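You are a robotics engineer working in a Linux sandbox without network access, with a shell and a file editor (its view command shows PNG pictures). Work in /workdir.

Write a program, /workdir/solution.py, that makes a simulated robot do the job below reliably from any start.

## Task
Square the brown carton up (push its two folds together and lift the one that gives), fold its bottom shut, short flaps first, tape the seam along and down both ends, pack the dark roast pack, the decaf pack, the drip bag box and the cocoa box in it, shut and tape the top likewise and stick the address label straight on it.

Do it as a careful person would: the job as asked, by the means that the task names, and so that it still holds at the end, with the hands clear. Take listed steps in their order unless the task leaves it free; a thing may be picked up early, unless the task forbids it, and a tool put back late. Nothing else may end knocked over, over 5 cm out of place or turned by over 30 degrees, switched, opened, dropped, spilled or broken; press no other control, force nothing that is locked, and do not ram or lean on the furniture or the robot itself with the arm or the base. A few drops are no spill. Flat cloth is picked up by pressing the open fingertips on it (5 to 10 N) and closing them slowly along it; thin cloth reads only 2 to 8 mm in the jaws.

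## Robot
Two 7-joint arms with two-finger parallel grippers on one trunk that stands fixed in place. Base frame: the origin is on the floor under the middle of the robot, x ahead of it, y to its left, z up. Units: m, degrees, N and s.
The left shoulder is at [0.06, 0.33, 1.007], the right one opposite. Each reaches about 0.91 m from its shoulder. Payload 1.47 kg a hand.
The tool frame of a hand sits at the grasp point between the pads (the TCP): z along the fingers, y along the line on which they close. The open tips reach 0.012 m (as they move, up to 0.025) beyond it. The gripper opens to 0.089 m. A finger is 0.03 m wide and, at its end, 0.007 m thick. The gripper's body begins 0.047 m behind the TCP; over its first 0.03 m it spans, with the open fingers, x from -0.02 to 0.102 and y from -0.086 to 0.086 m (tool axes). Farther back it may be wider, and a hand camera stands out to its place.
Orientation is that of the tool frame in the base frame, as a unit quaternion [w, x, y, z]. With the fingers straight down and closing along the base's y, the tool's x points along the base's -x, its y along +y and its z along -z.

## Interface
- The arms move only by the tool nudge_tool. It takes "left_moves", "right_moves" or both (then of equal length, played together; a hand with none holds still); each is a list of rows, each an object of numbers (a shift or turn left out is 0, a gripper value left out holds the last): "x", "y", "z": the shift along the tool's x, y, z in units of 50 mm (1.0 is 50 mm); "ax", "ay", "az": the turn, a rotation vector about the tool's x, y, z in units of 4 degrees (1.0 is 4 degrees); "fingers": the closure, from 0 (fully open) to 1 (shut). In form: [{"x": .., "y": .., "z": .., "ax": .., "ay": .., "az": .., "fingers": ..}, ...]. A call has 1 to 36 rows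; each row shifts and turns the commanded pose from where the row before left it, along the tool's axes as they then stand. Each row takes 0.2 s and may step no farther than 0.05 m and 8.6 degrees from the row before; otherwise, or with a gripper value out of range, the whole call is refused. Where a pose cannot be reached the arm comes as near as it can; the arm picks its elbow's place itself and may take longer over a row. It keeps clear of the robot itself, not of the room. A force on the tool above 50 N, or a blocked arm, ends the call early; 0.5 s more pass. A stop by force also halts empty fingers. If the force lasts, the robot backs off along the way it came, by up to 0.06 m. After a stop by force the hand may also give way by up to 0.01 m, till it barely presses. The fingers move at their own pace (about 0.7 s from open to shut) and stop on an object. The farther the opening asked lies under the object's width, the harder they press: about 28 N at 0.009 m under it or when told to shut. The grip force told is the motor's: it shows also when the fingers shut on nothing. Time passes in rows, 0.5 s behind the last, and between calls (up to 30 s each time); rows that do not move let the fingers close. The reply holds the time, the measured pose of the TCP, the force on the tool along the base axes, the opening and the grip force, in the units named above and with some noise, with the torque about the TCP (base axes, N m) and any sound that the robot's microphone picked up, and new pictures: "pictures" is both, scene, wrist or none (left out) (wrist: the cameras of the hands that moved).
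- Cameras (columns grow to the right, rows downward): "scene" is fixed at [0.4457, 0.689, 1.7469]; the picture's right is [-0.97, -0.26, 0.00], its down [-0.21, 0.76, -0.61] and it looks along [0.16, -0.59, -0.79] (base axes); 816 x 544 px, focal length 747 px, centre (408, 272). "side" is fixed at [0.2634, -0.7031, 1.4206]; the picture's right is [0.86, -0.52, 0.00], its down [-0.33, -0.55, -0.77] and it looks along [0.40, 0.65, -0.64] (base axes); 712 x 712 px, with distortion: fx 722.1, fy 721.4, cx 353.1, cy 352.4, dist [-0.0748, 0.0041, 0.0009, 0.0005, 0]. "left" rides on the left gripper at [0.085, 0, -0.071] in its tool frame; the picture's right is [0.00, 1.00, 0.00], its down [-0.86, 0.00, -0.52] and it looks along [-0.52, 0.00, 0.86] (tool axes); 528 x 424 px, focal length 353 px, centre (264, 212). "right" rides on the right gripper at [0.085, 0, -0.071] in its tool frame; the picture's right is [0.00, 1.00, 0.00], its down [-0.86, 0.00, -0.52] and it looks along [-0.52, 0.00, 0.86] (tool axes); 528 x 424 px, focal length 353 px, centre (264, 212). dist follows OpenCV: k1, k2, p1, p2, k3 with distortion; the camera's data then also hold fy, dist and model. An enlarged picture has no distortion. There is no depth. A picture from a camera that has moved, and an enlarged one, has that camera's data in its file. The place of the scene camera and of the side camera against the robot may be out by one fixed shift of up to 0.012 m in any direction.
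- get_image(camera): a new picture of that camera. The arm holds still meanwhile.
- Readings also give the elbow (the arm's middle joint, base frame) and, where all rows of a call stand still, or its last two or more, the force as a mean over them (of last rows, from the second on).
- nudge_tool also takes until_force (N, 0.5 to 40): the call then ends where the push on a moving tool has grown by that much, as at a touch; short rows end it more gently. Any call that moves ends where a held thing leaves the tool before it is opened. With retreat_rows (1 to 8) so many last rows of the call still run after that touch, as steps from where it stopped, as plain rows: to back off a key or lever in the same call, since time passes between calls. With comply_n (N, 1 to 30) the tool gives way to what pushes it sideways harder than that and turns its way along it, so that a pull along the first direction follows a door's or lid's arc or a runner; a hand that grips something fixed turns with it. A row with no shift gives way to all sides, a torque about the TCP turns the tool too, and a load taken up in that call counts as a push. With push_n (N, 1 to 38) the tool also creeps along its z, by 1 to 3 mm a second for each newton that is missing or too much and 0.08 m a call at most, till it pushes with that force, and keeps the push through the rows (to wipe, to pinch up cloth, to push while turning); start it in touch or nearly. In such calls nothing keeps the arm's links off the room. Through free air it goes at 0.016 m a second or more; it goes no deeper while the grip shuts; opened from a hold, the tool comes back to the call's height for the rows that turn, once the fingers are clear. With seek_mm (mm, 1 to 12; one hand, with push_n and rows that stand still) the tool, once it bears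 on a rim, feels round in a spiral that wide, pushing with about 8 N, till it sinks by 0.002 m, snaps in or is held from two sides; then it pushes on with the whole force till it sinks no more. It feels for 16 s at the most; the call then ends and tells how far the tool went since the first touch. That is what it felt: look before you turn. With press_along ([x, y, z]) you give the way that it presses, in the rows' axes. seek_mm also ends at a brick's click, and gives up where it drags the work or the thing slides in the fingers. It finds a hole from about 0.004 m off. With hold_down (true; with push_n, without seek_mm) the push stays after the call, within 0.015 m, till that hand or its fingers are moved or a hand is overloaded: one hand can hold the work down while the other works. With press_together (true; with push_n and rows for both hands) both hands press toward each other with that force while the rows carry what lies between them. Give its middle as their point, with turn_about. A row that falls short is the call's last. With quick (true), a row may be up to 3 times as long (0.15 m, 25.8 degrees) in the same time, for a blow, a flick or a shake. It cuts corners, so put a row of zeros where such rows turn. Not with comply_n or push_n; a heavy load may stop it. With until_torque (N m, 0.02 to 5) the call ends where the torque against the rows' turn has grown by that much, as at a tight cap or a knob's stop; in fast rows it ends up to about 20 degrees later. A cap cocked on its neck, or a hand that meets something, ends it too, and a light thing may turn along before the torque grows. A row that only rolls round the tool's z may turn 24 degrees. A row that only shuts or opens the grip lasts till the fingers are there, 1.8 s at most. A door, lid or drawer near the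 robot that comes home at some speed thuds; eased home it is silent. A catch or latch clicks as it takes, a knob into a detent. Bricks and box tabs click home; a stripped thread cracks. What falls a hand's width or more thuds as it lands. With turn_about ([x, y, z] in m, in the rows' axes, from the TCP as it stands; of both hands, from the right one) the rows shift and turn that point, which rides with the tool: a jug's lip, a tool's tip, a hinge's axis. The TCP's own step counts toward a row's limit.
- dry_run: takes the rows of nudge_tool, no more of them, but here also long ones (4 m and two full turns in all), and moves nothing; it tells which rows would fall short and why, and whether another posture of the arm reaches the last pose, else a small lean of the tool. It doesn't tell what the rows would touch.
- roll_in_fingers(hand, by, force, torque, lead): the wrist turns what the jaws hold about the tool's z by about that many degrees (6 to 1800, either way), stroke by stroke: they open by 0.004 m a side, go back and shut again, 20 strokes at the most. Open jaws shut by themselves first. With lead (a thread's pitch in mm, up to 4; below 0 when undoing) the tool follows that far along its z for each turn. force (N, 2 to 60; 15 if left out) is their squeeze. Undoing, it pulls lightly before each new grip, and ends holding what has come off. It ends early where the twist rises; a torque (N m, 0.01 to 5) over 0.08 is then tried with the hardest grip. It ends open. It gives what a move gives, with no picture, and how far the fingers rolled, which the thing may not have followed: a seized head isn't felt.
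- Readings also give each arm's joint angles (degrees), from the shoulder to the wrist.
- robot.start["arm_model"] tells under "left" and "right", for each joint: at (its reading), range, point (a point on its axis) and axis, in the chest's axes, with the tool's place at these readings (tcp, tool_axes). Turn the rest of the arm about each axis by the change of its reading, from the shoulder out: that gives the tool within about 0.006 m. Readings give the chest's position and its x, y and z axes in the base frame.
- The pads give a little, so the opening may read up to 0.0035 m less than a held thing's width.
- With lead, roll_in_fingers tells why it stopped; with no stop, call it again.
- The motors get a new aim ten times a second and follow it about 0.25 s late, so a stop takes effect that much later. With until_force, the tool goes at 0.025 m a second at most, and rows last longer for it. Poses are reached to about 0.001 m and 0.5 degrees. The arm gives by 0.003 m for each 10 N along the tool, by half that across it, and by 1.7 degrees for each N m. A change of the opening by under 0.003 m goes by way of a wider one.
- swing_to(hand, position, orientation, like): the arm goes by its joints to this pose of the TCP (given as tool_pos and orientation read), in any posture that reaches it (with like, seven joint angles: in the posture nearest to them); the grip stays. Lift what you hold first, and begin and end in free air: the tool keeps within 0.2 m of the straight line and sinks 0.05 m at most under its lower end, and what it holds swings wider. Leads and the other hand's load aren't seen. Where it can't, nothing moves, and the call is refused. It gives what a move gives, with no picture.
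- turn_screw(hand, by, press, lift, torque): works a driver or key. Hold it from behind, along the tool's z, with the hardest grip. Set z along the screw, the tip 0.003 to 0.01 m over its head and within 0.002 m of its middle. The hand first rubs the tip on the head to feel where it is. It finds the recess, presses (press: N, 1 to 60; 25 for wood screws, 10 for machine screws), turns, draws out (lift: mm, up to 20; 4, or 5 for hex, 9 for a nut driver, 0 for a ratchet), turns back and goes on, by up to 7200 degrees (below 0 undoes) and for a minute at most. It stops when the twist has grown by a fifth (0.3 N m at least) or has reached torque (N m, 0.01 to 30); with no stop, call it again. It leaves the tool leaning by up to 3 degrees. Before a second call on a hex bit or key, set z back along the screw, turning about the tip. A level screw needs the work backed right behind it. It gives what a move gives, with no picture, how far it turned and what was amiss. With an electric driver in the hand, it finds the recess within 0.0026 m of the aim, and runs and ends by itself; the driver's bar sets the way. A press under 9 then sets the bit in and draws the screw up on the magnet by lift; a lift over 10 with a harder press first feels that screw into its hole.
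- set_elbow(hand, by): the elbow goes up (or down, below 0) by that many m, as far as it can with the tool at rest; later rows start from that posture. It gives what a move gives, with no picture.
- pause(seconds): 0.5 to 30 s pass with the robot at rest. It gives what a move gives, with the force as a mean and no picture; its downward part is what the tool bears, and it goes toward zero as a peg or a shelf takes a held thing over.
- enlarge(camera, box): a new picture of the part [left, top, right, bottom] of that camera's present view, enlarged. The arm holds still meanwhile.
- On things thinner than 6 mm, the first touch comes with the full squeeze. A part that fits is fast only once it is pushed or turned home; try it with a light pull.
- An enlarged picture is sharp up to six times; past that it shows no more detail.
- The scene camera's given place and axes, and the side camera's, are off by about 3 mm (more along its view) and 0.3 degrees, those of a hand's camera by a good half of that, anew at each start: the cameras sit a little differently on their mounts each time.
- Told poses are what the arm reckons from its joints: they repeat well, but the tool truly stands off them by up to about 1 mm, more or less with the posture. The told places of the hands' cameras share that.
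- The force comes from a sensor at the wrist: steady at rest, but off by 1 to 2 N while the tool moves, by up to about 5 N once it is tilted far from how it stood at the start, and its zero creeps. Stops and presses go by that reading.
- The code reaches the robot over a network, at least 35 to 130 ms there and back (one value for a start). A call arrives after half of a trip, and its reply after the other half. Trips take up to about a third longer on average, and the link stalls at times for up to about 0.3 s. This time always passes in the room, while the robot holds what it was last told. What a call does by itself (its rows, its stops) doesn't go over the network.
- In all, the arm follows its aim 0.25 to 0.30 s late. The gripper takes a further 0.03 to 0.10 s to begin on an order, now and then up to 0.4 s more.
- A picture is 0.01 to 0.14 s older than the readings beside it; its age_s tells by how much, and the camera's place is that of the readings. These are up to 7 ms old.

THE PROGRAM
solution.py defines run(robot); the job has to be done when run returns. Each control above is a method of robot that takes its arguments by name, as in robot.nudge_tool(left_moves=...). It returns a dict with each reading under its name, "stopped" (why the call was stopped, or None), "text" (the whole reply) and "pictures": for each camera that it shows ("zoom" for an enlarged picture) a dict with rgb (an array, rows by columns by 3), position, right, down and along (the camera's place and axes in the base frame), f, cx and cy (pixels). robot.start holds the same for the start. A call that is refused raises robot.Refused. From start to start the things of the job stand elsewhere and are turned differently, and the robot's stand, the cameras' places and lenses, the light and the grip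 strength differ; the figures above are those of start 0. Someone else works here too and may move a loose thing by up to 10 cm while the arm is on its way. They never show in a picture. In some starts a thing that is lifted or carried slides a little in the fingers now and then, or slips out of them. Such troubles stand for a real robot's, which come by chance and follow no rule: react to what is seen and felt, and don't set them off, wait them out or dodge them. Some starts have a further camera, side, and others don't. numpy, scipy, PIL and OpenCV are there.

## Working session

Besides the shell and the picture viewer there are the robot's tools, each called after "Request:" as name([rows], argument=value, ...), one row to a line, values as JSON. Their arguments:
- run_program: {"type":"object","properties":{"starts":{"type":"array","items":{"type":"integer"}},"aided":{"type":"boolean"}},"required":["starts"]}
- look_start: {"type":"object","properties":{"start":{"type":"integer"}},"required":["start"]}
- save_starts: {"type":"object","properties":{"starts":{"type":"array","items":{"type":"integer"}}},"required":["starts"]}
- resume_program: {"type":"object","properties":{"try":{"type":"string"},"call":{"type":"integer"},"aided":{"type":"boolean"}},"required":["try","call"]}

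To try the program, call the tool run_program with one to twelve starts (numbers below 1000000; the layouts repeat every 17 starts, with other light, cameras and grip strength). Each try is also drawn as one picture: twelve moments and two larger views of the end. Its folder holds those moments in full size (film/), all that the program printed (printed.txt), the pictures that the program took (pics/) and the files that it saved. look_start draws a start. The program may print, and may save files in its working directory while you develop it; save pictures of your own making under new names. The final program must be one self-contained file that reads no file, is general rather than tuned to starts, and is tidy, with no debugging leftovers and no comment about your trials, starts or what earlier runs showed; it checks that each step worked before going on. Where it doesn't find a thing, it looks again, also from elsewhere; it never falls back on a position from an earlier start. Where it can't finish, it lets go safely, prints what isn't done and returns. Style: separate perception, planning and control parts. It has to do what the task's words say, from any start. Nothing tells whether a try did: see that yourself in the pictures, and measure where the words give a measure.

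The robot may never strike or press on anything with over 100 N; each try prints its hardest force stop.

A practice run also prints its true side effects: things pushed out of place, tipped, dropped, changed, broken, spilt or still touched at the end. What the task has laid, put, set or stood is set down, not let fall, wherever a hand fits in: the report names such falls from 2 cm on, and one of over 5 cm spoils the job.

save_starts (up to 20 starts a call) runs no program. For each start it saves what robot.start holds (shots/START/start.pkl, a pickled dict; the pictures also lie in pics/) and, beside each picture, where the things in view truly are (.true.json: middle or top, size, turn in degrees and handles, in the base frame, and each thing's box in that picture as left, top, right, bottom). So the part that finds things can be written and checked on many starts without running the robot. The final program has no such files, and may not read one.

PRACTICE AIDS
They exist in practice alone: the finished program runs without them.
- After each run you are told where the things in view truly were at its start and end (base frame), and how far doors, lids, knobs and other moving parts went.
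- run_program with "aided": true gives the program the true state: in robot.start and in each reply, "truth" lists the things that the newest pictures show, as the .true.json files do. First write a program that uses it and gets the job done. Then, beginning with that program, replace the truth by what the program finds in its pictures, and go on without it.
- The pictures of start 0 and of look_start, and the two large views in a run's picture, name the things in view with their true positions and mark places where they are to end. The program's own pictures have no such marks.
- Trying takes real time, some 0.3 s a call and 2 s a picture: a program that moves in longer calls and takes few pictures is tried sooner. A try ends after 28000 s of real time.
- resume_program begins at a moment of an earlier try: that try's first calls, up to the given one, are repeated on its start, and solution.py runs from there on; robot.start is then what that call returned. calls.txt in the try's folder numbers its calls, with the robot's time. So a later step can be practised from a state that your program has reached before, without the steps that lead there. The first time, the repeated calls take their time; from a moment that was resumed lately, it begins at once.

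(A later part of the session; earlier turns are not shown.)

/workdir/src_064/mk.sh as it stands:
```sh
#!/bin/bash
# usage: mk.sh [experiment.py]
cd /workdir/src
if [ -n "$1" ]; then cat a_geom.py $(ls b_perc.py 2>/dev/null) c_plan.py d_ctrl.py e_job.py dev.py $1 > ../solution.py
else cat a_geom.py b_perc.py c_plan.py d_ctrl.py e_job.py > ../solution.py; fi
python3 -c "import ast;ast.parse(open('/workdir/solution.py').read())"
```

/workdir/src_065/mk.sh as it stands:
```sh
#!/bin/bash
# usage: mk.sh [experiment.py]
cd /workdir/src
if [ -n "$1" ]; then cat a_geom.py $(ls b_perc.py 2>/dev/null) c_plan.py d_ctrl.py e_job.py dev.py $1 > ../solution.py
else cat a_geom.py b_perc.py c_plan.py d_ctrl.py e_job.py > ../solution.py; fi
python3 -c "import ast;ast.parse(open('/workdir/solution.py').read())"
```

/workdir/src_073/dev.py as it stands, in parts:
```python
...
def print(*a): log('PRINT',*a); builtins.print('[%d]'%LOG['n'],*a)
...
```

View /workdir/v/end073.png

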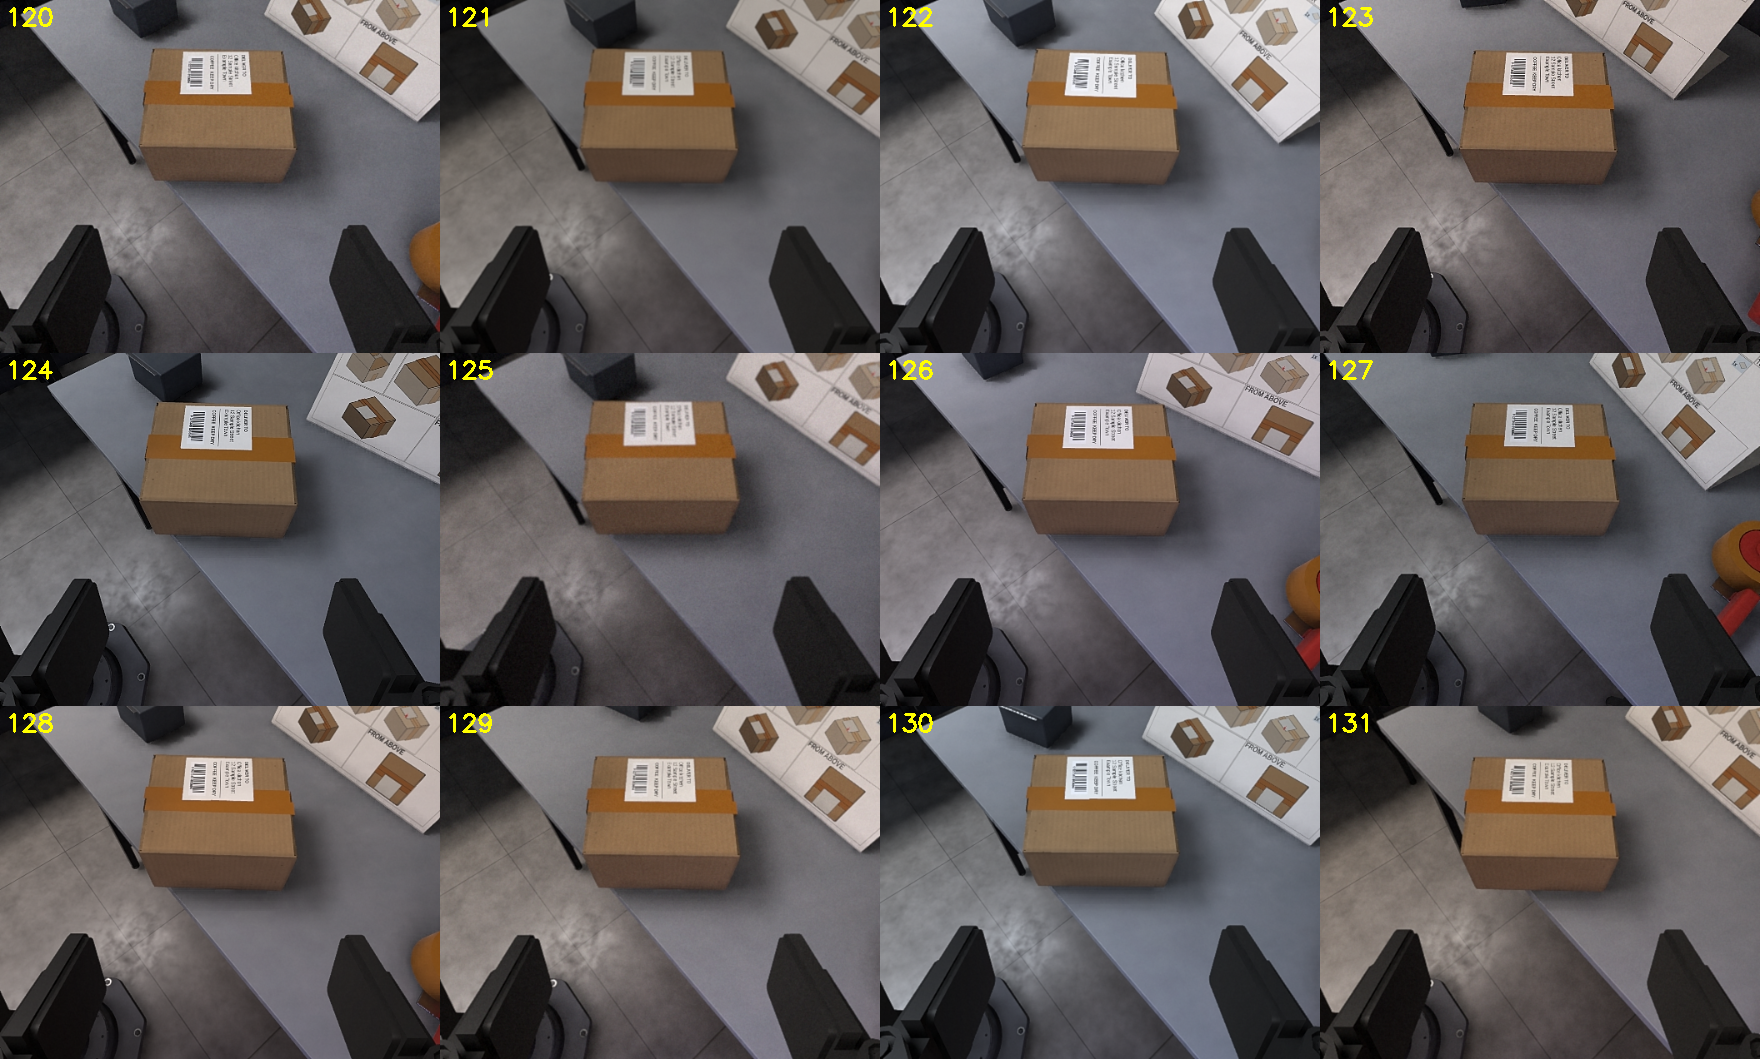

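```bash
cd /workdir; python3 - <<'E'
import glob, cv2, numpy as np
for s in (120,121):
    ps=sorted(glob.glob(f'runs/073_start{s}/pics/*.png'))
    print(s,len(ps),[p.split('/')[-1][:-4] for p in ps])
s=121
ps=sorted(glob.glob(f'runs/073_start{s}/pics/*.png'))
ps=ps[-36:]
ims=[]
for p in ps:
    im=cv2.resize(cv2.imread(p),(294,236)); cv2.putText(im,p.split('/')[-1][:-4],(5,18),0,0.5,(0,255,255),1); ims.append(im)
cv2.imwrite('v/seq121.png',np.vstack([np.hstack(ims[i:i+6]) for i in range(0,36,6)]))
E
```

```text
120 62 ['000_left', '000_right', '000_scene', '000_side', '005_left', '006_right', '008_right', '019_right', '022_left', '023_right', '044_left', '045_right', '048_left', '049_right', '070_left', '071_right', '109_left', '110_right', '114_right', '117_right', '131_left', '191_left', '192_right', '195_left', '196_right', '200_right', '217_left', '218_right', '221_left', '231_left', '234_left', '252_left', '256_left', '257_right', '260_right', '263_right', '281_right', '285_left', '286_right', '289_left', '292_left', '310_left', '313_left', '314_right', '317_right', '320_right', '337_right', '340_left', '341_right', '376_left', '377_right', '380_right', '383_right', '396_left', '451_left', '452_right', '455_left', '456_right', '460_right', '463_left', '496_left', '497_right']
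121 74 ['000_left', '000_right', '000_scene', '000_side', '005_left', '006_right', '008_left', '021_left', '023_right', '035_right', '037_left', '038_right', '059_left', '060_right', '063_left', '064_right', '082_left', '083_right', '121_left', '122_right', '126_right', '129_right', '144_left', '201_left', '202_right', '206_left', '207_right', '210_right', '230_left', '231_right', '234_left', '237_left', '255_left', '258_left', '259_right', '262_right', '265_right', '283_right', '286_left', '287_right', '290_left', '301_left', '304_left', '320_left', '324_left', '325_right', '328_right', '331_right', '348_right', '353_left', '354_right', '387_left', '388_right', '391_right', '394_right', '405_left', '406_right', '409_right', '411_right', '414_right', '416_right', '418_right', '420_right', '438_right', '441_right', '454_left', '509_left', '510_right', '513_left', '514_right', '517_right', '520_left', '554_left', '555_right']
```

View /workdir/v/seq121.png

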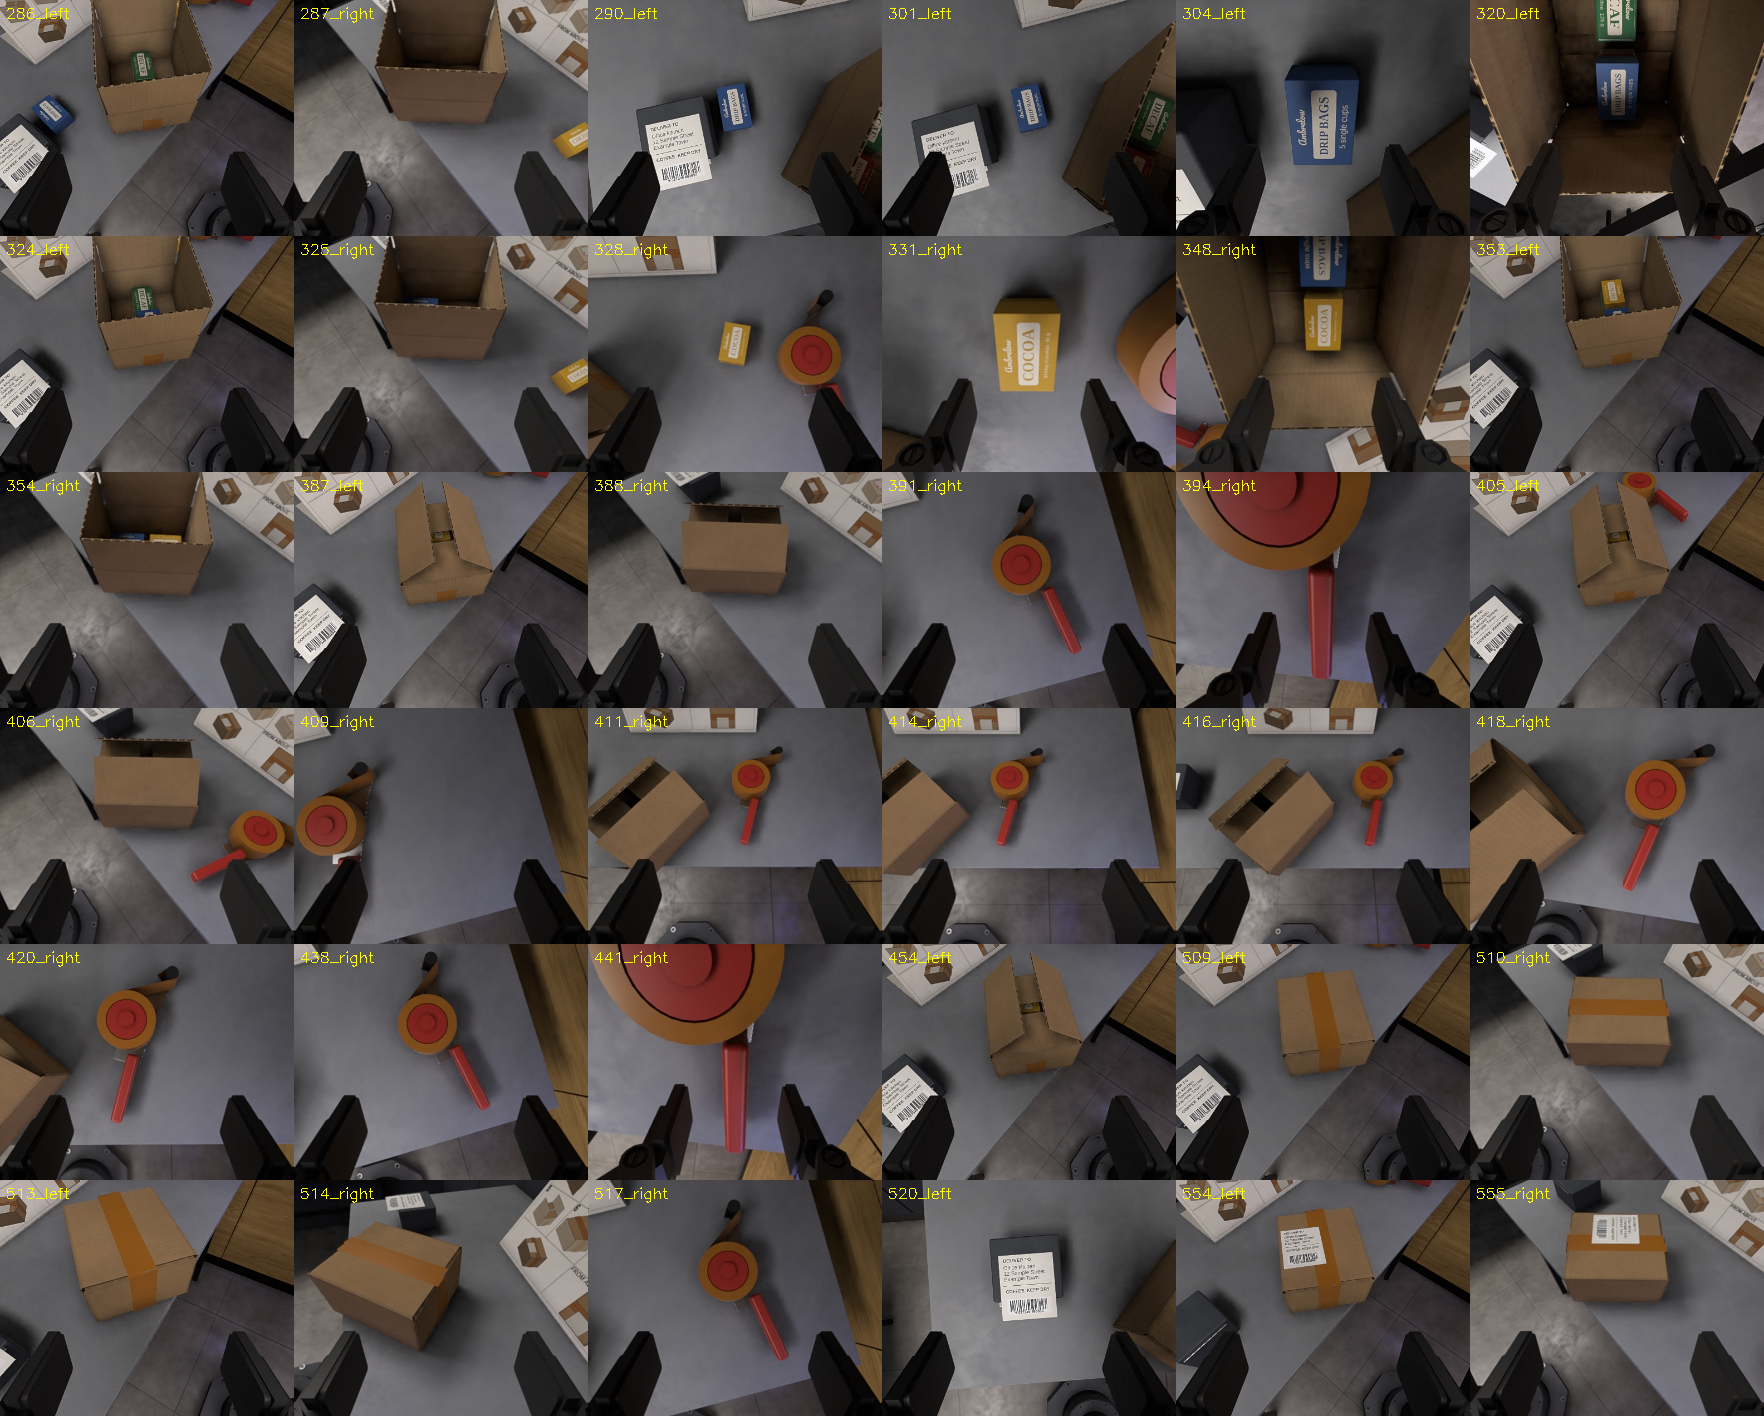

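```bash
cd /workdir; python3 - <<'E'
import glob, cv2, numpy as np
ims=[]
for s in range(120,132):
    ps=sorted(glob.glob(f'runs/073_start{s}/pics/*.png'))
    for p in ps[-6:-4]:
        im=cv2.imread(p)[0:330,60:430]; im=cv2.resize(im,(300,268),interpolation=cv2.INTER_AREA)
        im=np.clip(im*1.3,0,255).astype(np.uint8)
        cv2.putText(im,f"{s} {p.split('/')[-1][:-4]}",(5,18),0,0.5,(0,255,255),1); ims.append(im)
cv2.imwrite('v/ends073.png',np.vstack([np.hstack(ims[i:i+6]) for i in range(0,24,6)]))
# bottom: find first block of left,right,left,right,right after taping
ims=[]
for s in range(120,132):
    ps=sorted(glob.glob(f'runs/073_start{s}/pics/*.png'))
    n=[int(p.split('/')[-1][:3]) for p in ps]
    k=[i for i in range(1,len(n)) if n[i]-n[i-1]>=50][0]
    for p in ps[k+2:k+4]:
        im=cv2.imread(p)[0:330,60:430]; im=cv2.resize(im,(300,268),interpolation=cv2.INTER_AREA)
        im=np.clip(im*1.3,0,255).astype(np.uint8)
        cv2.putText(im,f"{s} {p.split('/')[-1][:-4]}",(5,18),0,0.5,(0,255,255),1); ims.append(im)
cv2.imwrite('v/bends073.png',np.vstack([np.hstack(ims[i:i+6]) for i in range(0,24,6)]))
E
```

```text
(no output)
```

View /workdir/v/ends073.png

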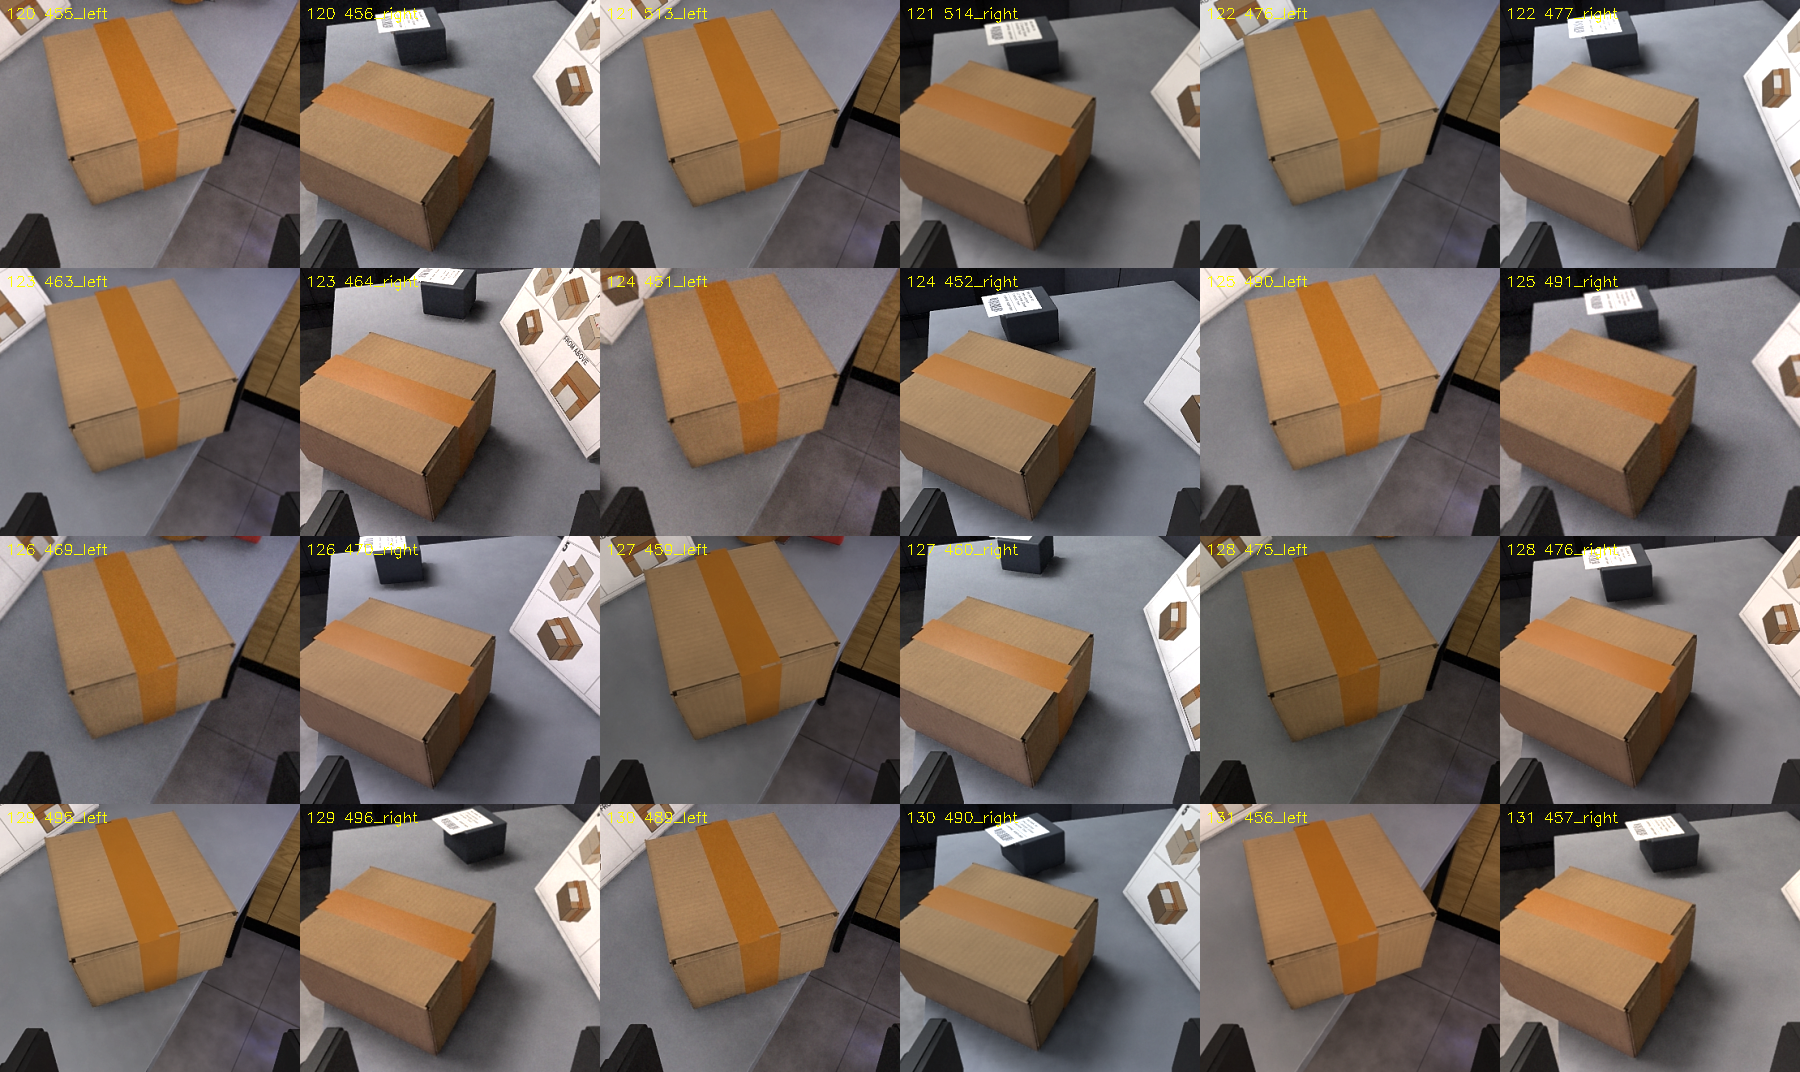

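View /workdir/v/bends073.png

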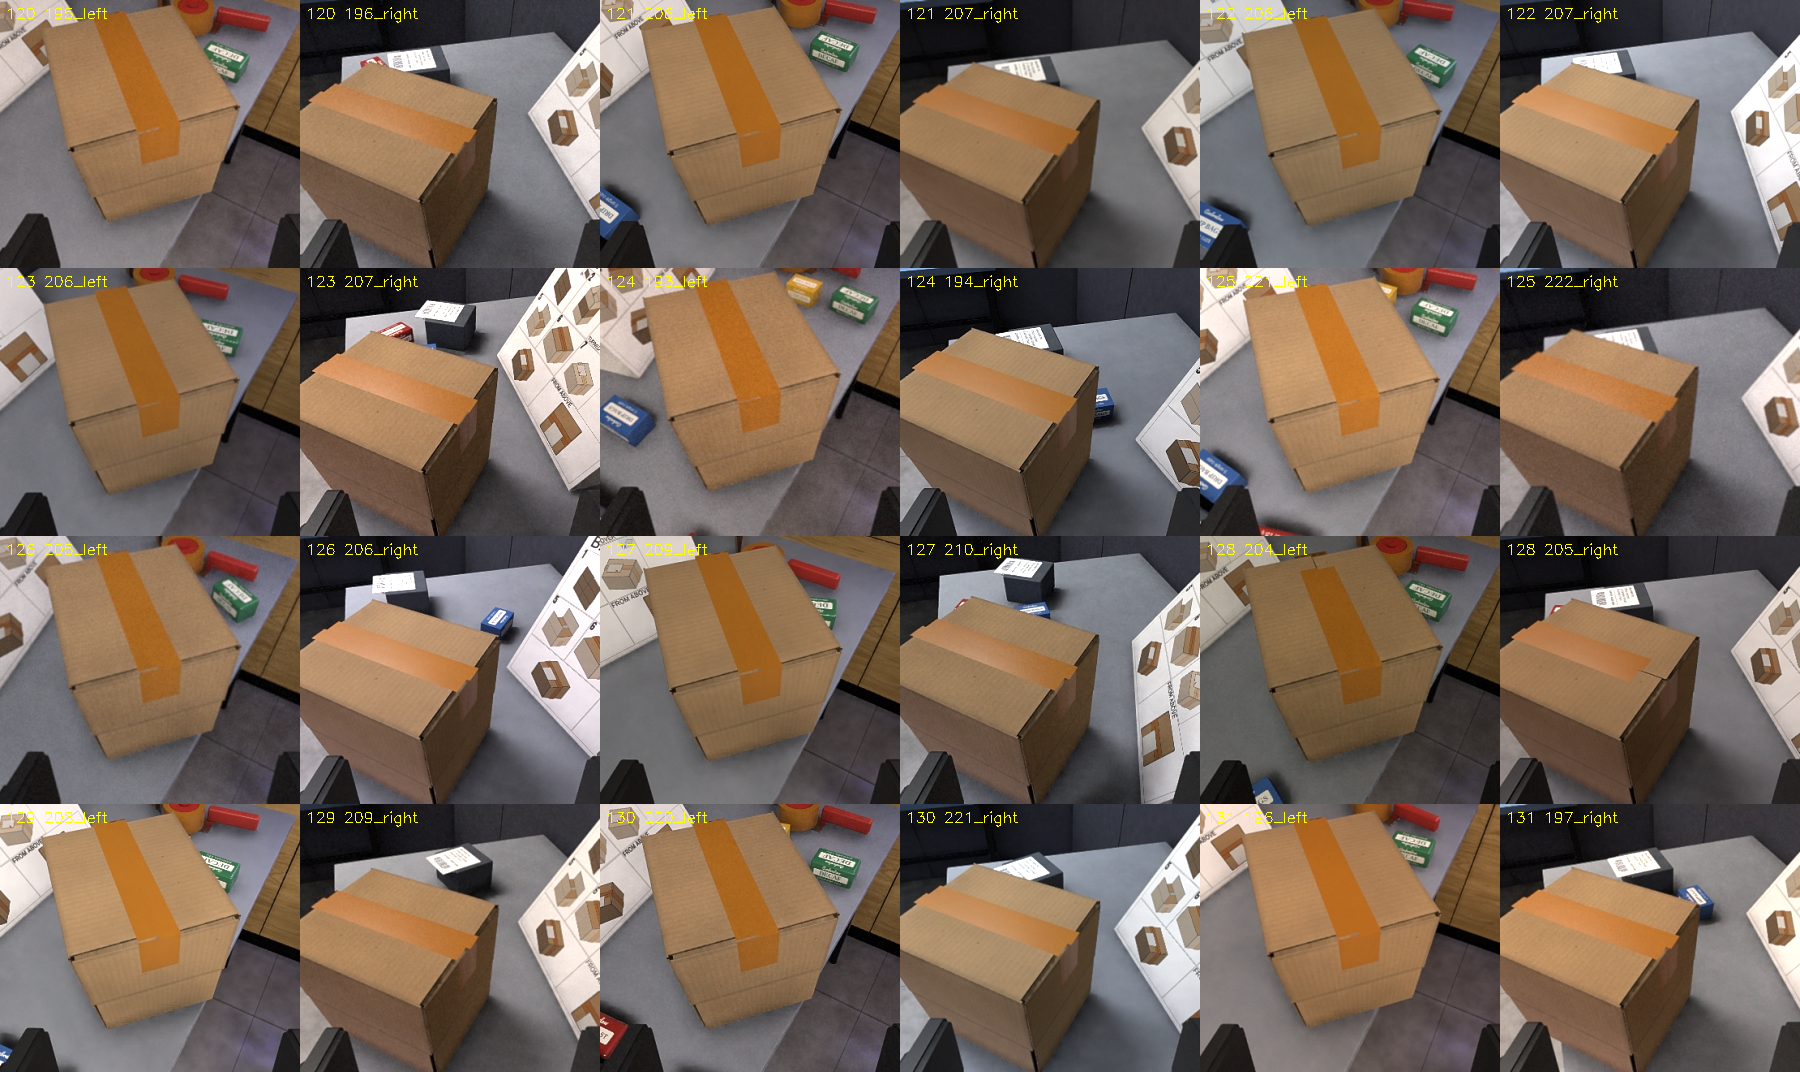

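```bash
cd /workdir; python3 - <<'E'
import glob, cv2, numpy as np
ps=sorted(glob.glob(f'runs/073_start128/pics/*.png'))
n=[int(p.split('/')[-1][:3]) for p in ps]
k=[i for i in range(1,len(n)) if n[i]-n[i-1]>=50][0]
ims=[]
for p in ps[k:k+4]:
    im=cv2.imread(p)[0:330,80:450]; im=cv2.resize(im,None,fx=2.2,fy=2.2,interpolation=cv2.INTER_CUBIC)
    im=np.clip(im*1.5,0,255).astype(np.uint8)
    cv2.putText(im,f"{p.split('/')[-1][:-4]}",(5,18),0,0.6,(0,255,255),1); ims.append(im)
cv2.imwrite('v/b128.png',np.vstack([np.hstack(ims[:2]),np.hstack(ims[2:])]))
E
sed -n 138,208p runs/073_start128/calls.txt | cut -c1-200
```

```text
138 272.5 s nudge_tool
139 273.8 s nudge_tool
140 275.0 s nudge_tool
141 277.5 s nudge_tool
142 278.7 s nudge_tool
143 280.5 s nudge_tool
144 282.4 s nudge_tool
145 284.2 s nudge_tool
146 286.6 s nudge_tool
147 287.8 s nudge_tool
148 289.0 s nudge_tool
149 290.4 s nudge_tool
150 291.4 s nudge_tool
151 292.3 s nudge_tool
152 293.7 s nudge_tool
153 294.7 s nudge_tool
154 295.8 s nudge_tool
155 297.5 s nudge_tool
156 299.1 s nudge_tool
157 301.3 s nudge_tool
158 303.3 s nudge_tool
159 305.2 s nudge_tool
160 307.2 s set_elbow
161 311.9 s nudge_tool
162 314.3 s nudge_tool
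163 320.5 s nudge_tool
164 322.2 s nudge_tool
165 324.0 s nudge_tool
166 326.2 s nudge_tool
167 328.3 s nudge_tool
168 328.4 s get_image
169 328.5 s get_image
170 330.9 s nudge_tool
171 334.7 s nudge_tool
172 334.8 s get_image
173 334.9 s get_image
174 338.6 s nudge_tool
175 340.4 s nudge_tool
176 340.5 s get_image
177 342.3 s nudge_tool
178 348.4 s nudge_tool
179 349.5 s pause
180 351.6 s nudge_tool
181 352.4 s nudge_tool
182 353.2 s nudge_tool
183 361.0 s nudge_tool
184 362.4 s nudge_tool
185 363.6 s nudge_tool
186 364.9 s nudge_tool
187 366.3 s nudge_tool
188 367.7 s nudge_tool
189 370.8 s nudge_tool
190 372.9 s nudge_tool
191 373.0 s get_image
192 373.1 s get_image
193 375.5 s nudge_tool
194 376.5 s nudge_tool
195 376.5 s get_image
196 379.2 s nudge_tool
197 380.3 s pause
198 380.3 s get_image
199 381.4 s nudge_tool
200 383.3 s nudge_tool
201 385.0 s nudge_tool
202 386.0 s nudge_tool
203 388.0 s nudge_tool
204 390.7 s nudge_tool
205 391.8 s pause
206 401.5 s nudge_tool
207 402.7 s nudge_tool
208 403.6 s nudge_tool
```

View /workdir/v/b128.png

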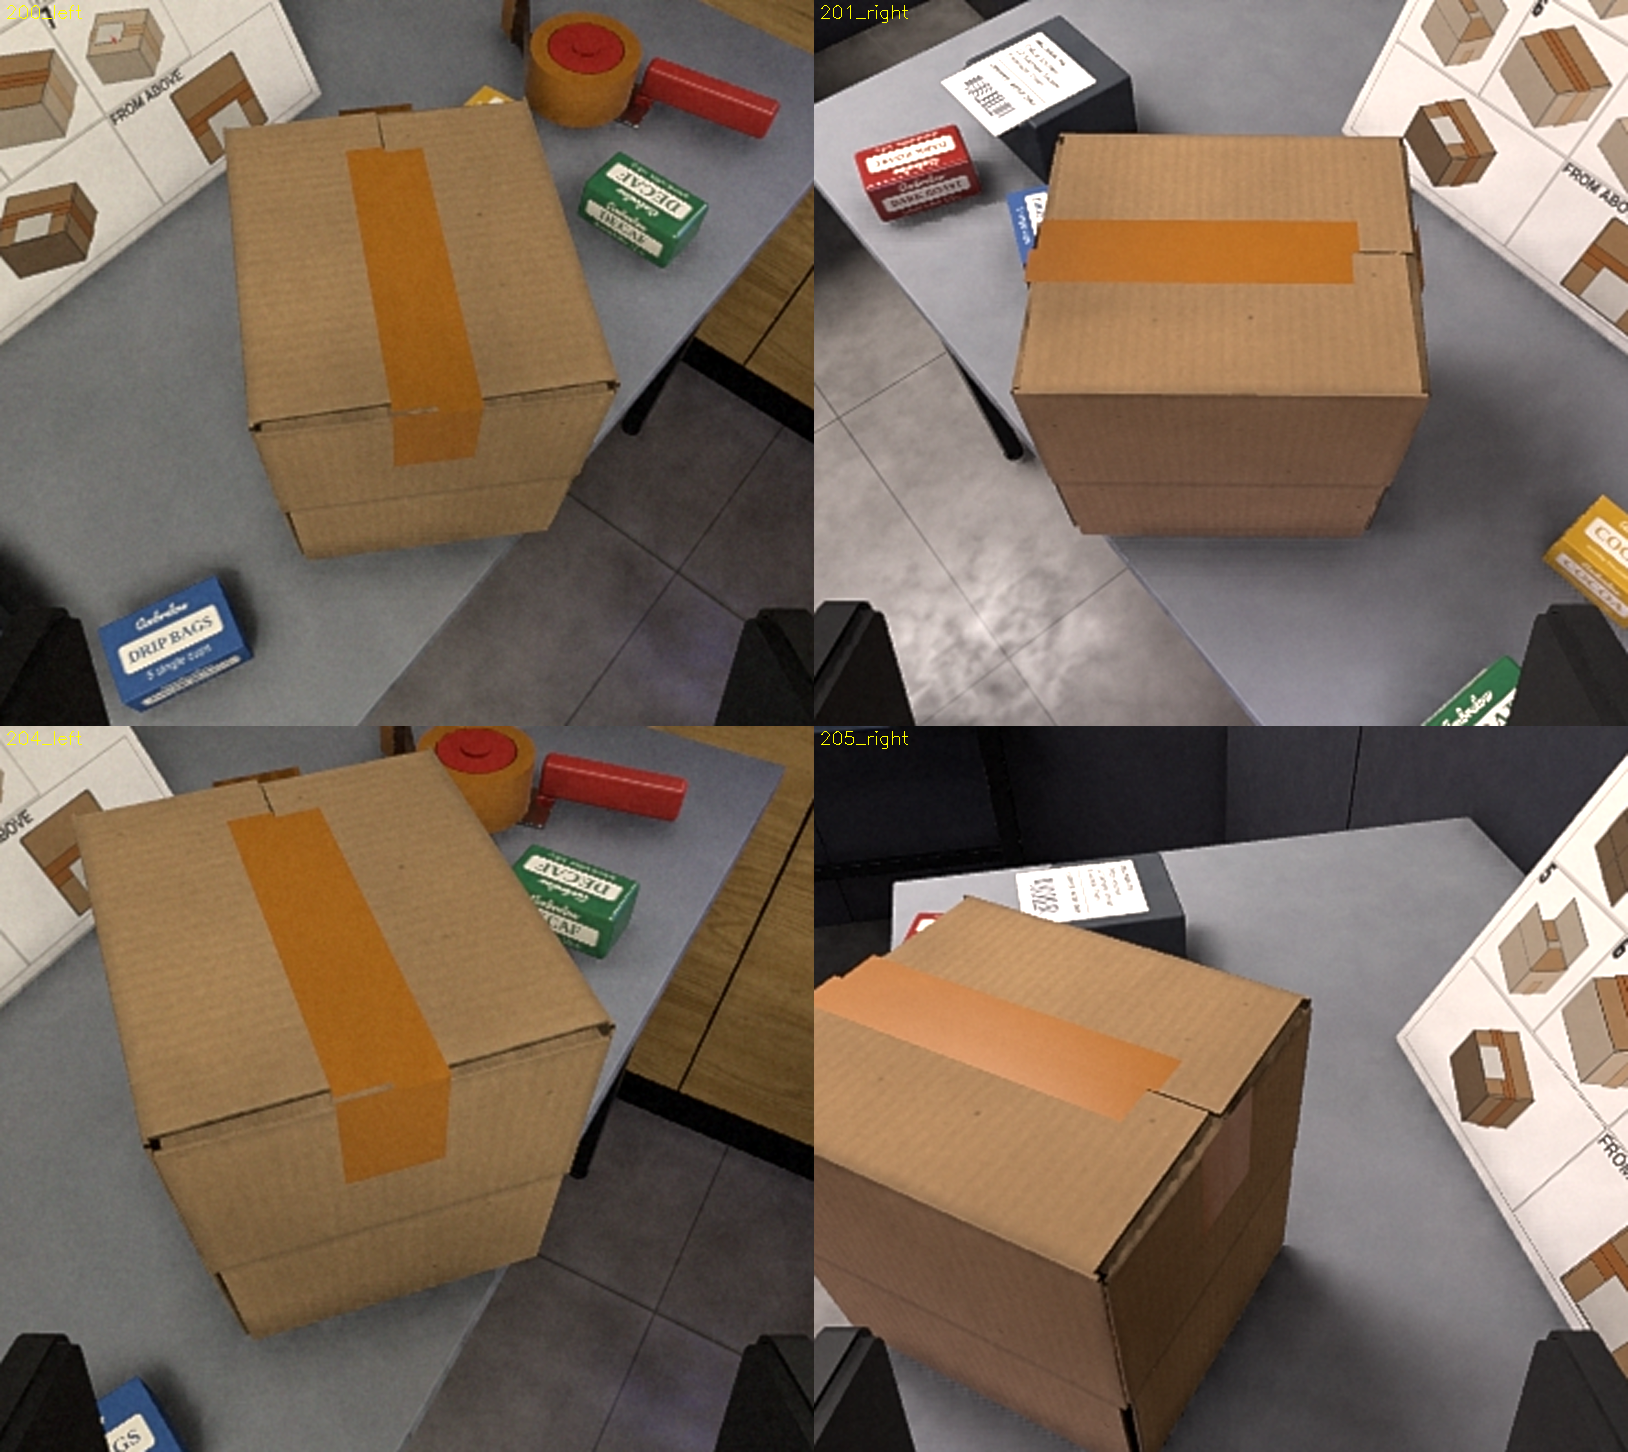

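```bash
cd /workdir; ls -la src; cat src/mk.sh; grep -n "^class \|^def " solution.py
```

```text
total 184
drwxr-xr-x  2 agent agent  4096 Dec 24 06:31 .
drwxr-xr-x 15 agent agent  4096 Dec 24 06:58 ..
-rw-r--r--  1 agent agent  5627 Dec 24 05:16 a_geom.py
-rw-r--r--  1 agent agent 20423 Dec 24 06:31 b_perc.py
-rw-r--r--  1 agent agent 27574 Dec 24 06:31 c_plan.py
-rw-r--r--  1 agent agent  8308 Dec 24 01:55 d_ctrl.py
-rw-r--r--  1 agent agent  5595 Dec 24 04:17 dev.py
-rw-r--r--  1 agent agent 36866 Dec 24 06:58 e_job.py
-rwxr-xr-x  1 agent agent   395 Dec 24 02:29 mk.sh
-rw-r--r--  1 agent agent   563 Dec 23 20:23 x1.py
-rw-r--r--  1 agent agent  1645 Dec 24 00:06 x10.py
-rw-r--r--  1 agent agent    29 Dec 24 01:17 x11.py
-rw-r--r--  1 agent agent  1865 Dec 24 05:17 x12.py
-rw-r--r--  1 agent agent  1872 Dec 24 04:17 x13.py
-rw-r--r--  1 agent agent  1477 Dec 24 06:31 x14.py
-rw-r--r--  1 agent agent   815 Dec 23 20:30 x2.py
-rw-r--r--  1 agent agent   680 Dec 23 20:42 x3.py
-rw-r--r--  1 agent agent  1057 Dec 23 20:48 x4.py
-rw-r--r--  1 agent agent   361 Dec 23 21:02 x5.py
-rw-r--r--  1 agent agent   598 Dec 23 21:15 x6.py
-rw-r--r--  1 agent agent   461 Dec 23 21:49 x7.py
-rw-r--r--  1 agent agent   583 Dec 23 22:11 x8.py
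-rw-r--r--  1 agent agent  1949 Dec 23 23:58 x9.py
#!/bin/bash
# usage: mk.sh [experiment.py]   (lines marked '#N ' are dev-only notes)
cd /workdir/src
if [ -n "$1" ]; then cat a_geom.py b_perc.py c_plan.py d_ctrl.py e_job.py dev.py $1 | sed 's/^\( *\)#N /\1/' > ../solution.py
else cat a_geom.py b_perc.py c_plan.py d_ctrl.py e_job.py | sed '/^ *#N /d' > ../solution.py; fi
python3 -c "import ast;ast.parse(open('/workdir/solution.py').read())"
49:class Trouble(Exception):
53:class OutOfReach(Trouble):
57:class GivenUp(Exception):
61:def cos(degrees):
65:def sin(degrees):
69:def unit(v):
73:def wrap(degrees, period=360):
77:def heading(azimuth):
81:def azimuth_of(v):
85:def rot(axis, degrees):
89:def frame(z, x):
96:def ramp(value, *knots):
101:def sweep(start, end, step):
106:def tip_length(width):
111:class Place:
129:class Block(Place):
170:class View:
258:def bounds(points):
264:def outline_samples(view, solids):
290:def edge_offsets(view, colour, pixels, normals, reach):
304:def fit_outline(views, colour, model, start, slack, reaches=(10, 5, 3)):
334:def best_fit(fits, least):
343:def find_block(views, colour, size, height, starts, rounding=0.0):
351:def flat_solids(values):
359:def find_flat(views):
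370:def find_good(views, name, near=None, floors=(TABLE,)):
386:def find_label(views, height=FEEDER_TOP):
397:def gun_solids(values):
403:def find_gun(views, near=None):
422:def find_fallen_gun(views, near=None):
448:class Shape:
479:class Opening:
492:class Carton(Place):
501:def find_carton(views, guesses):
517:def strip_contrast(view, start, end, across):
527:def tape_on_seam(box, view):
531:def tape_on_leg(box, view, end, up=1):
549:def work_place(label):
554:def is_near(place, other, gap, turn):
558:def leaning(toward=0.0, tilt=0.0, camera=0.0):
563:def shifted(pose, shift):
567:def closure(width):
571:def stretch(hand, pose):
577:def raised(hand, pose, height, reach=0.975):
585:def lifting_clear(hand, pose, top=1.10):
591:def turning(hand, start, end):
599:def ready_pose(hand):
603:def viewing(eye, target, up=Z):
610:def table_view(hand, aside=0.25):
615:def table_views(*hands, asides=(0.25, 0.45, 0.12)):
619:def close_view(hand, point):
627:def tape_views(box):
633:def carton_view(hand, point):
639:def touching(point, normal, axes):
645:def pivoting(point, normal, axes):
657:def hinge_of_flat(flat):
661:def hinge_of_tube(tube, angle):
665:def tube_on(hinge):
669:def squaring_slide(hinge):
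674:def fold_pose(hinge, hand, aside, height, tilt):
679:def squeezing(hinge, gap, height=0.0):
685:def unfolding(hinge, angle, slide):
697:def bending(hinge, angle, radius=0.2, gap=0.004):
702:def beside_wall(hinge, angle):
712:def clamp_poses(box, gap, grip):
721:def clamp_approach(box, grip):
728:def resting_height(pitch, bottom):
734:def set_down(place):
738:def stand_up_path(tube, work):
750:def turn_over_path(box, work):
765:def short_flap_pose(box, end, angle, lift=0.0):
776:def short_flaps_hold(box, height):
783:def flap_hand(box, hand):
787:def long_flap_pose(box, hand, angle, gap):
795:def beside_long_flap(box, hand):
799:def seam_hold(box, height):
805:def flank_hold(box, height):
822:def gun_grasp(gun, height=0.0):
831:def gun_lifted(gun):
835:class Track:
890:def hand_points(pose, width):
902:def fits(hand, pose, width, obstacles, margin=0.005):
911:def share_out(goods):
917:def carton_block(box, top=RIM):
921:def feeder_block(label):
925:def label_block(label):
929:def gun_blocks(gun):
934:def work_room(flat, work, gun):
946:def good_grasp(good, camera):
953:def find_grasp(hand, good, obstacles):
964:def find_slide(hand, good, in_the_way, obstacles, acceptable):
989:def find_clearing(hand, good, solid, label, flat, work, room):
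1005:def on_end(good):
1009:def find_lay_down(hand, good, obstacles):
1023:def carton_floor(box):
1027:def good_in_stack(box, hand, good, packed):
1036:def stack_entry(box, hand, good):
1047:def in_lane(gun, place):
1051:def on_plate(gun):
1055:def on_edge(gun):
1059:def handle_spot(gun):
1064:def roll_block(gun):
1068:def find_handle_grasp(gun, obstacles):
1081:def find_gun_slide(gun, obstacles):
1091:def gun_lane(place):
1098:class Laying:
1133:def label_hold(label, tilt, ahead=0.0, height=0.0):
1139:def label_spot(box):
1143:def label_laying(spot, height):
1150:def label_dab(spot, x, y, height):
1160:class Arms:
1331:class Scene:
1432:class Step:
1499:class Survey(Step):
1509:class Squaring(Step):
1588:class Carrying(Step):
1618:class StandingUp(Carrying):
1627:class TurningOver(Carrying):
1641:class Placing(Carrying):
1655:class Folding(Step):
1711:class Fetching(Step):
1766:class GunStep(Step):
1798:class Tidying(GunStep):
1816:class Taping(GunStep):
1947:class Packing(Step):
2064:class Labelling(Step):
2112:def job_steps(scene):
2127:def run(robot):
```

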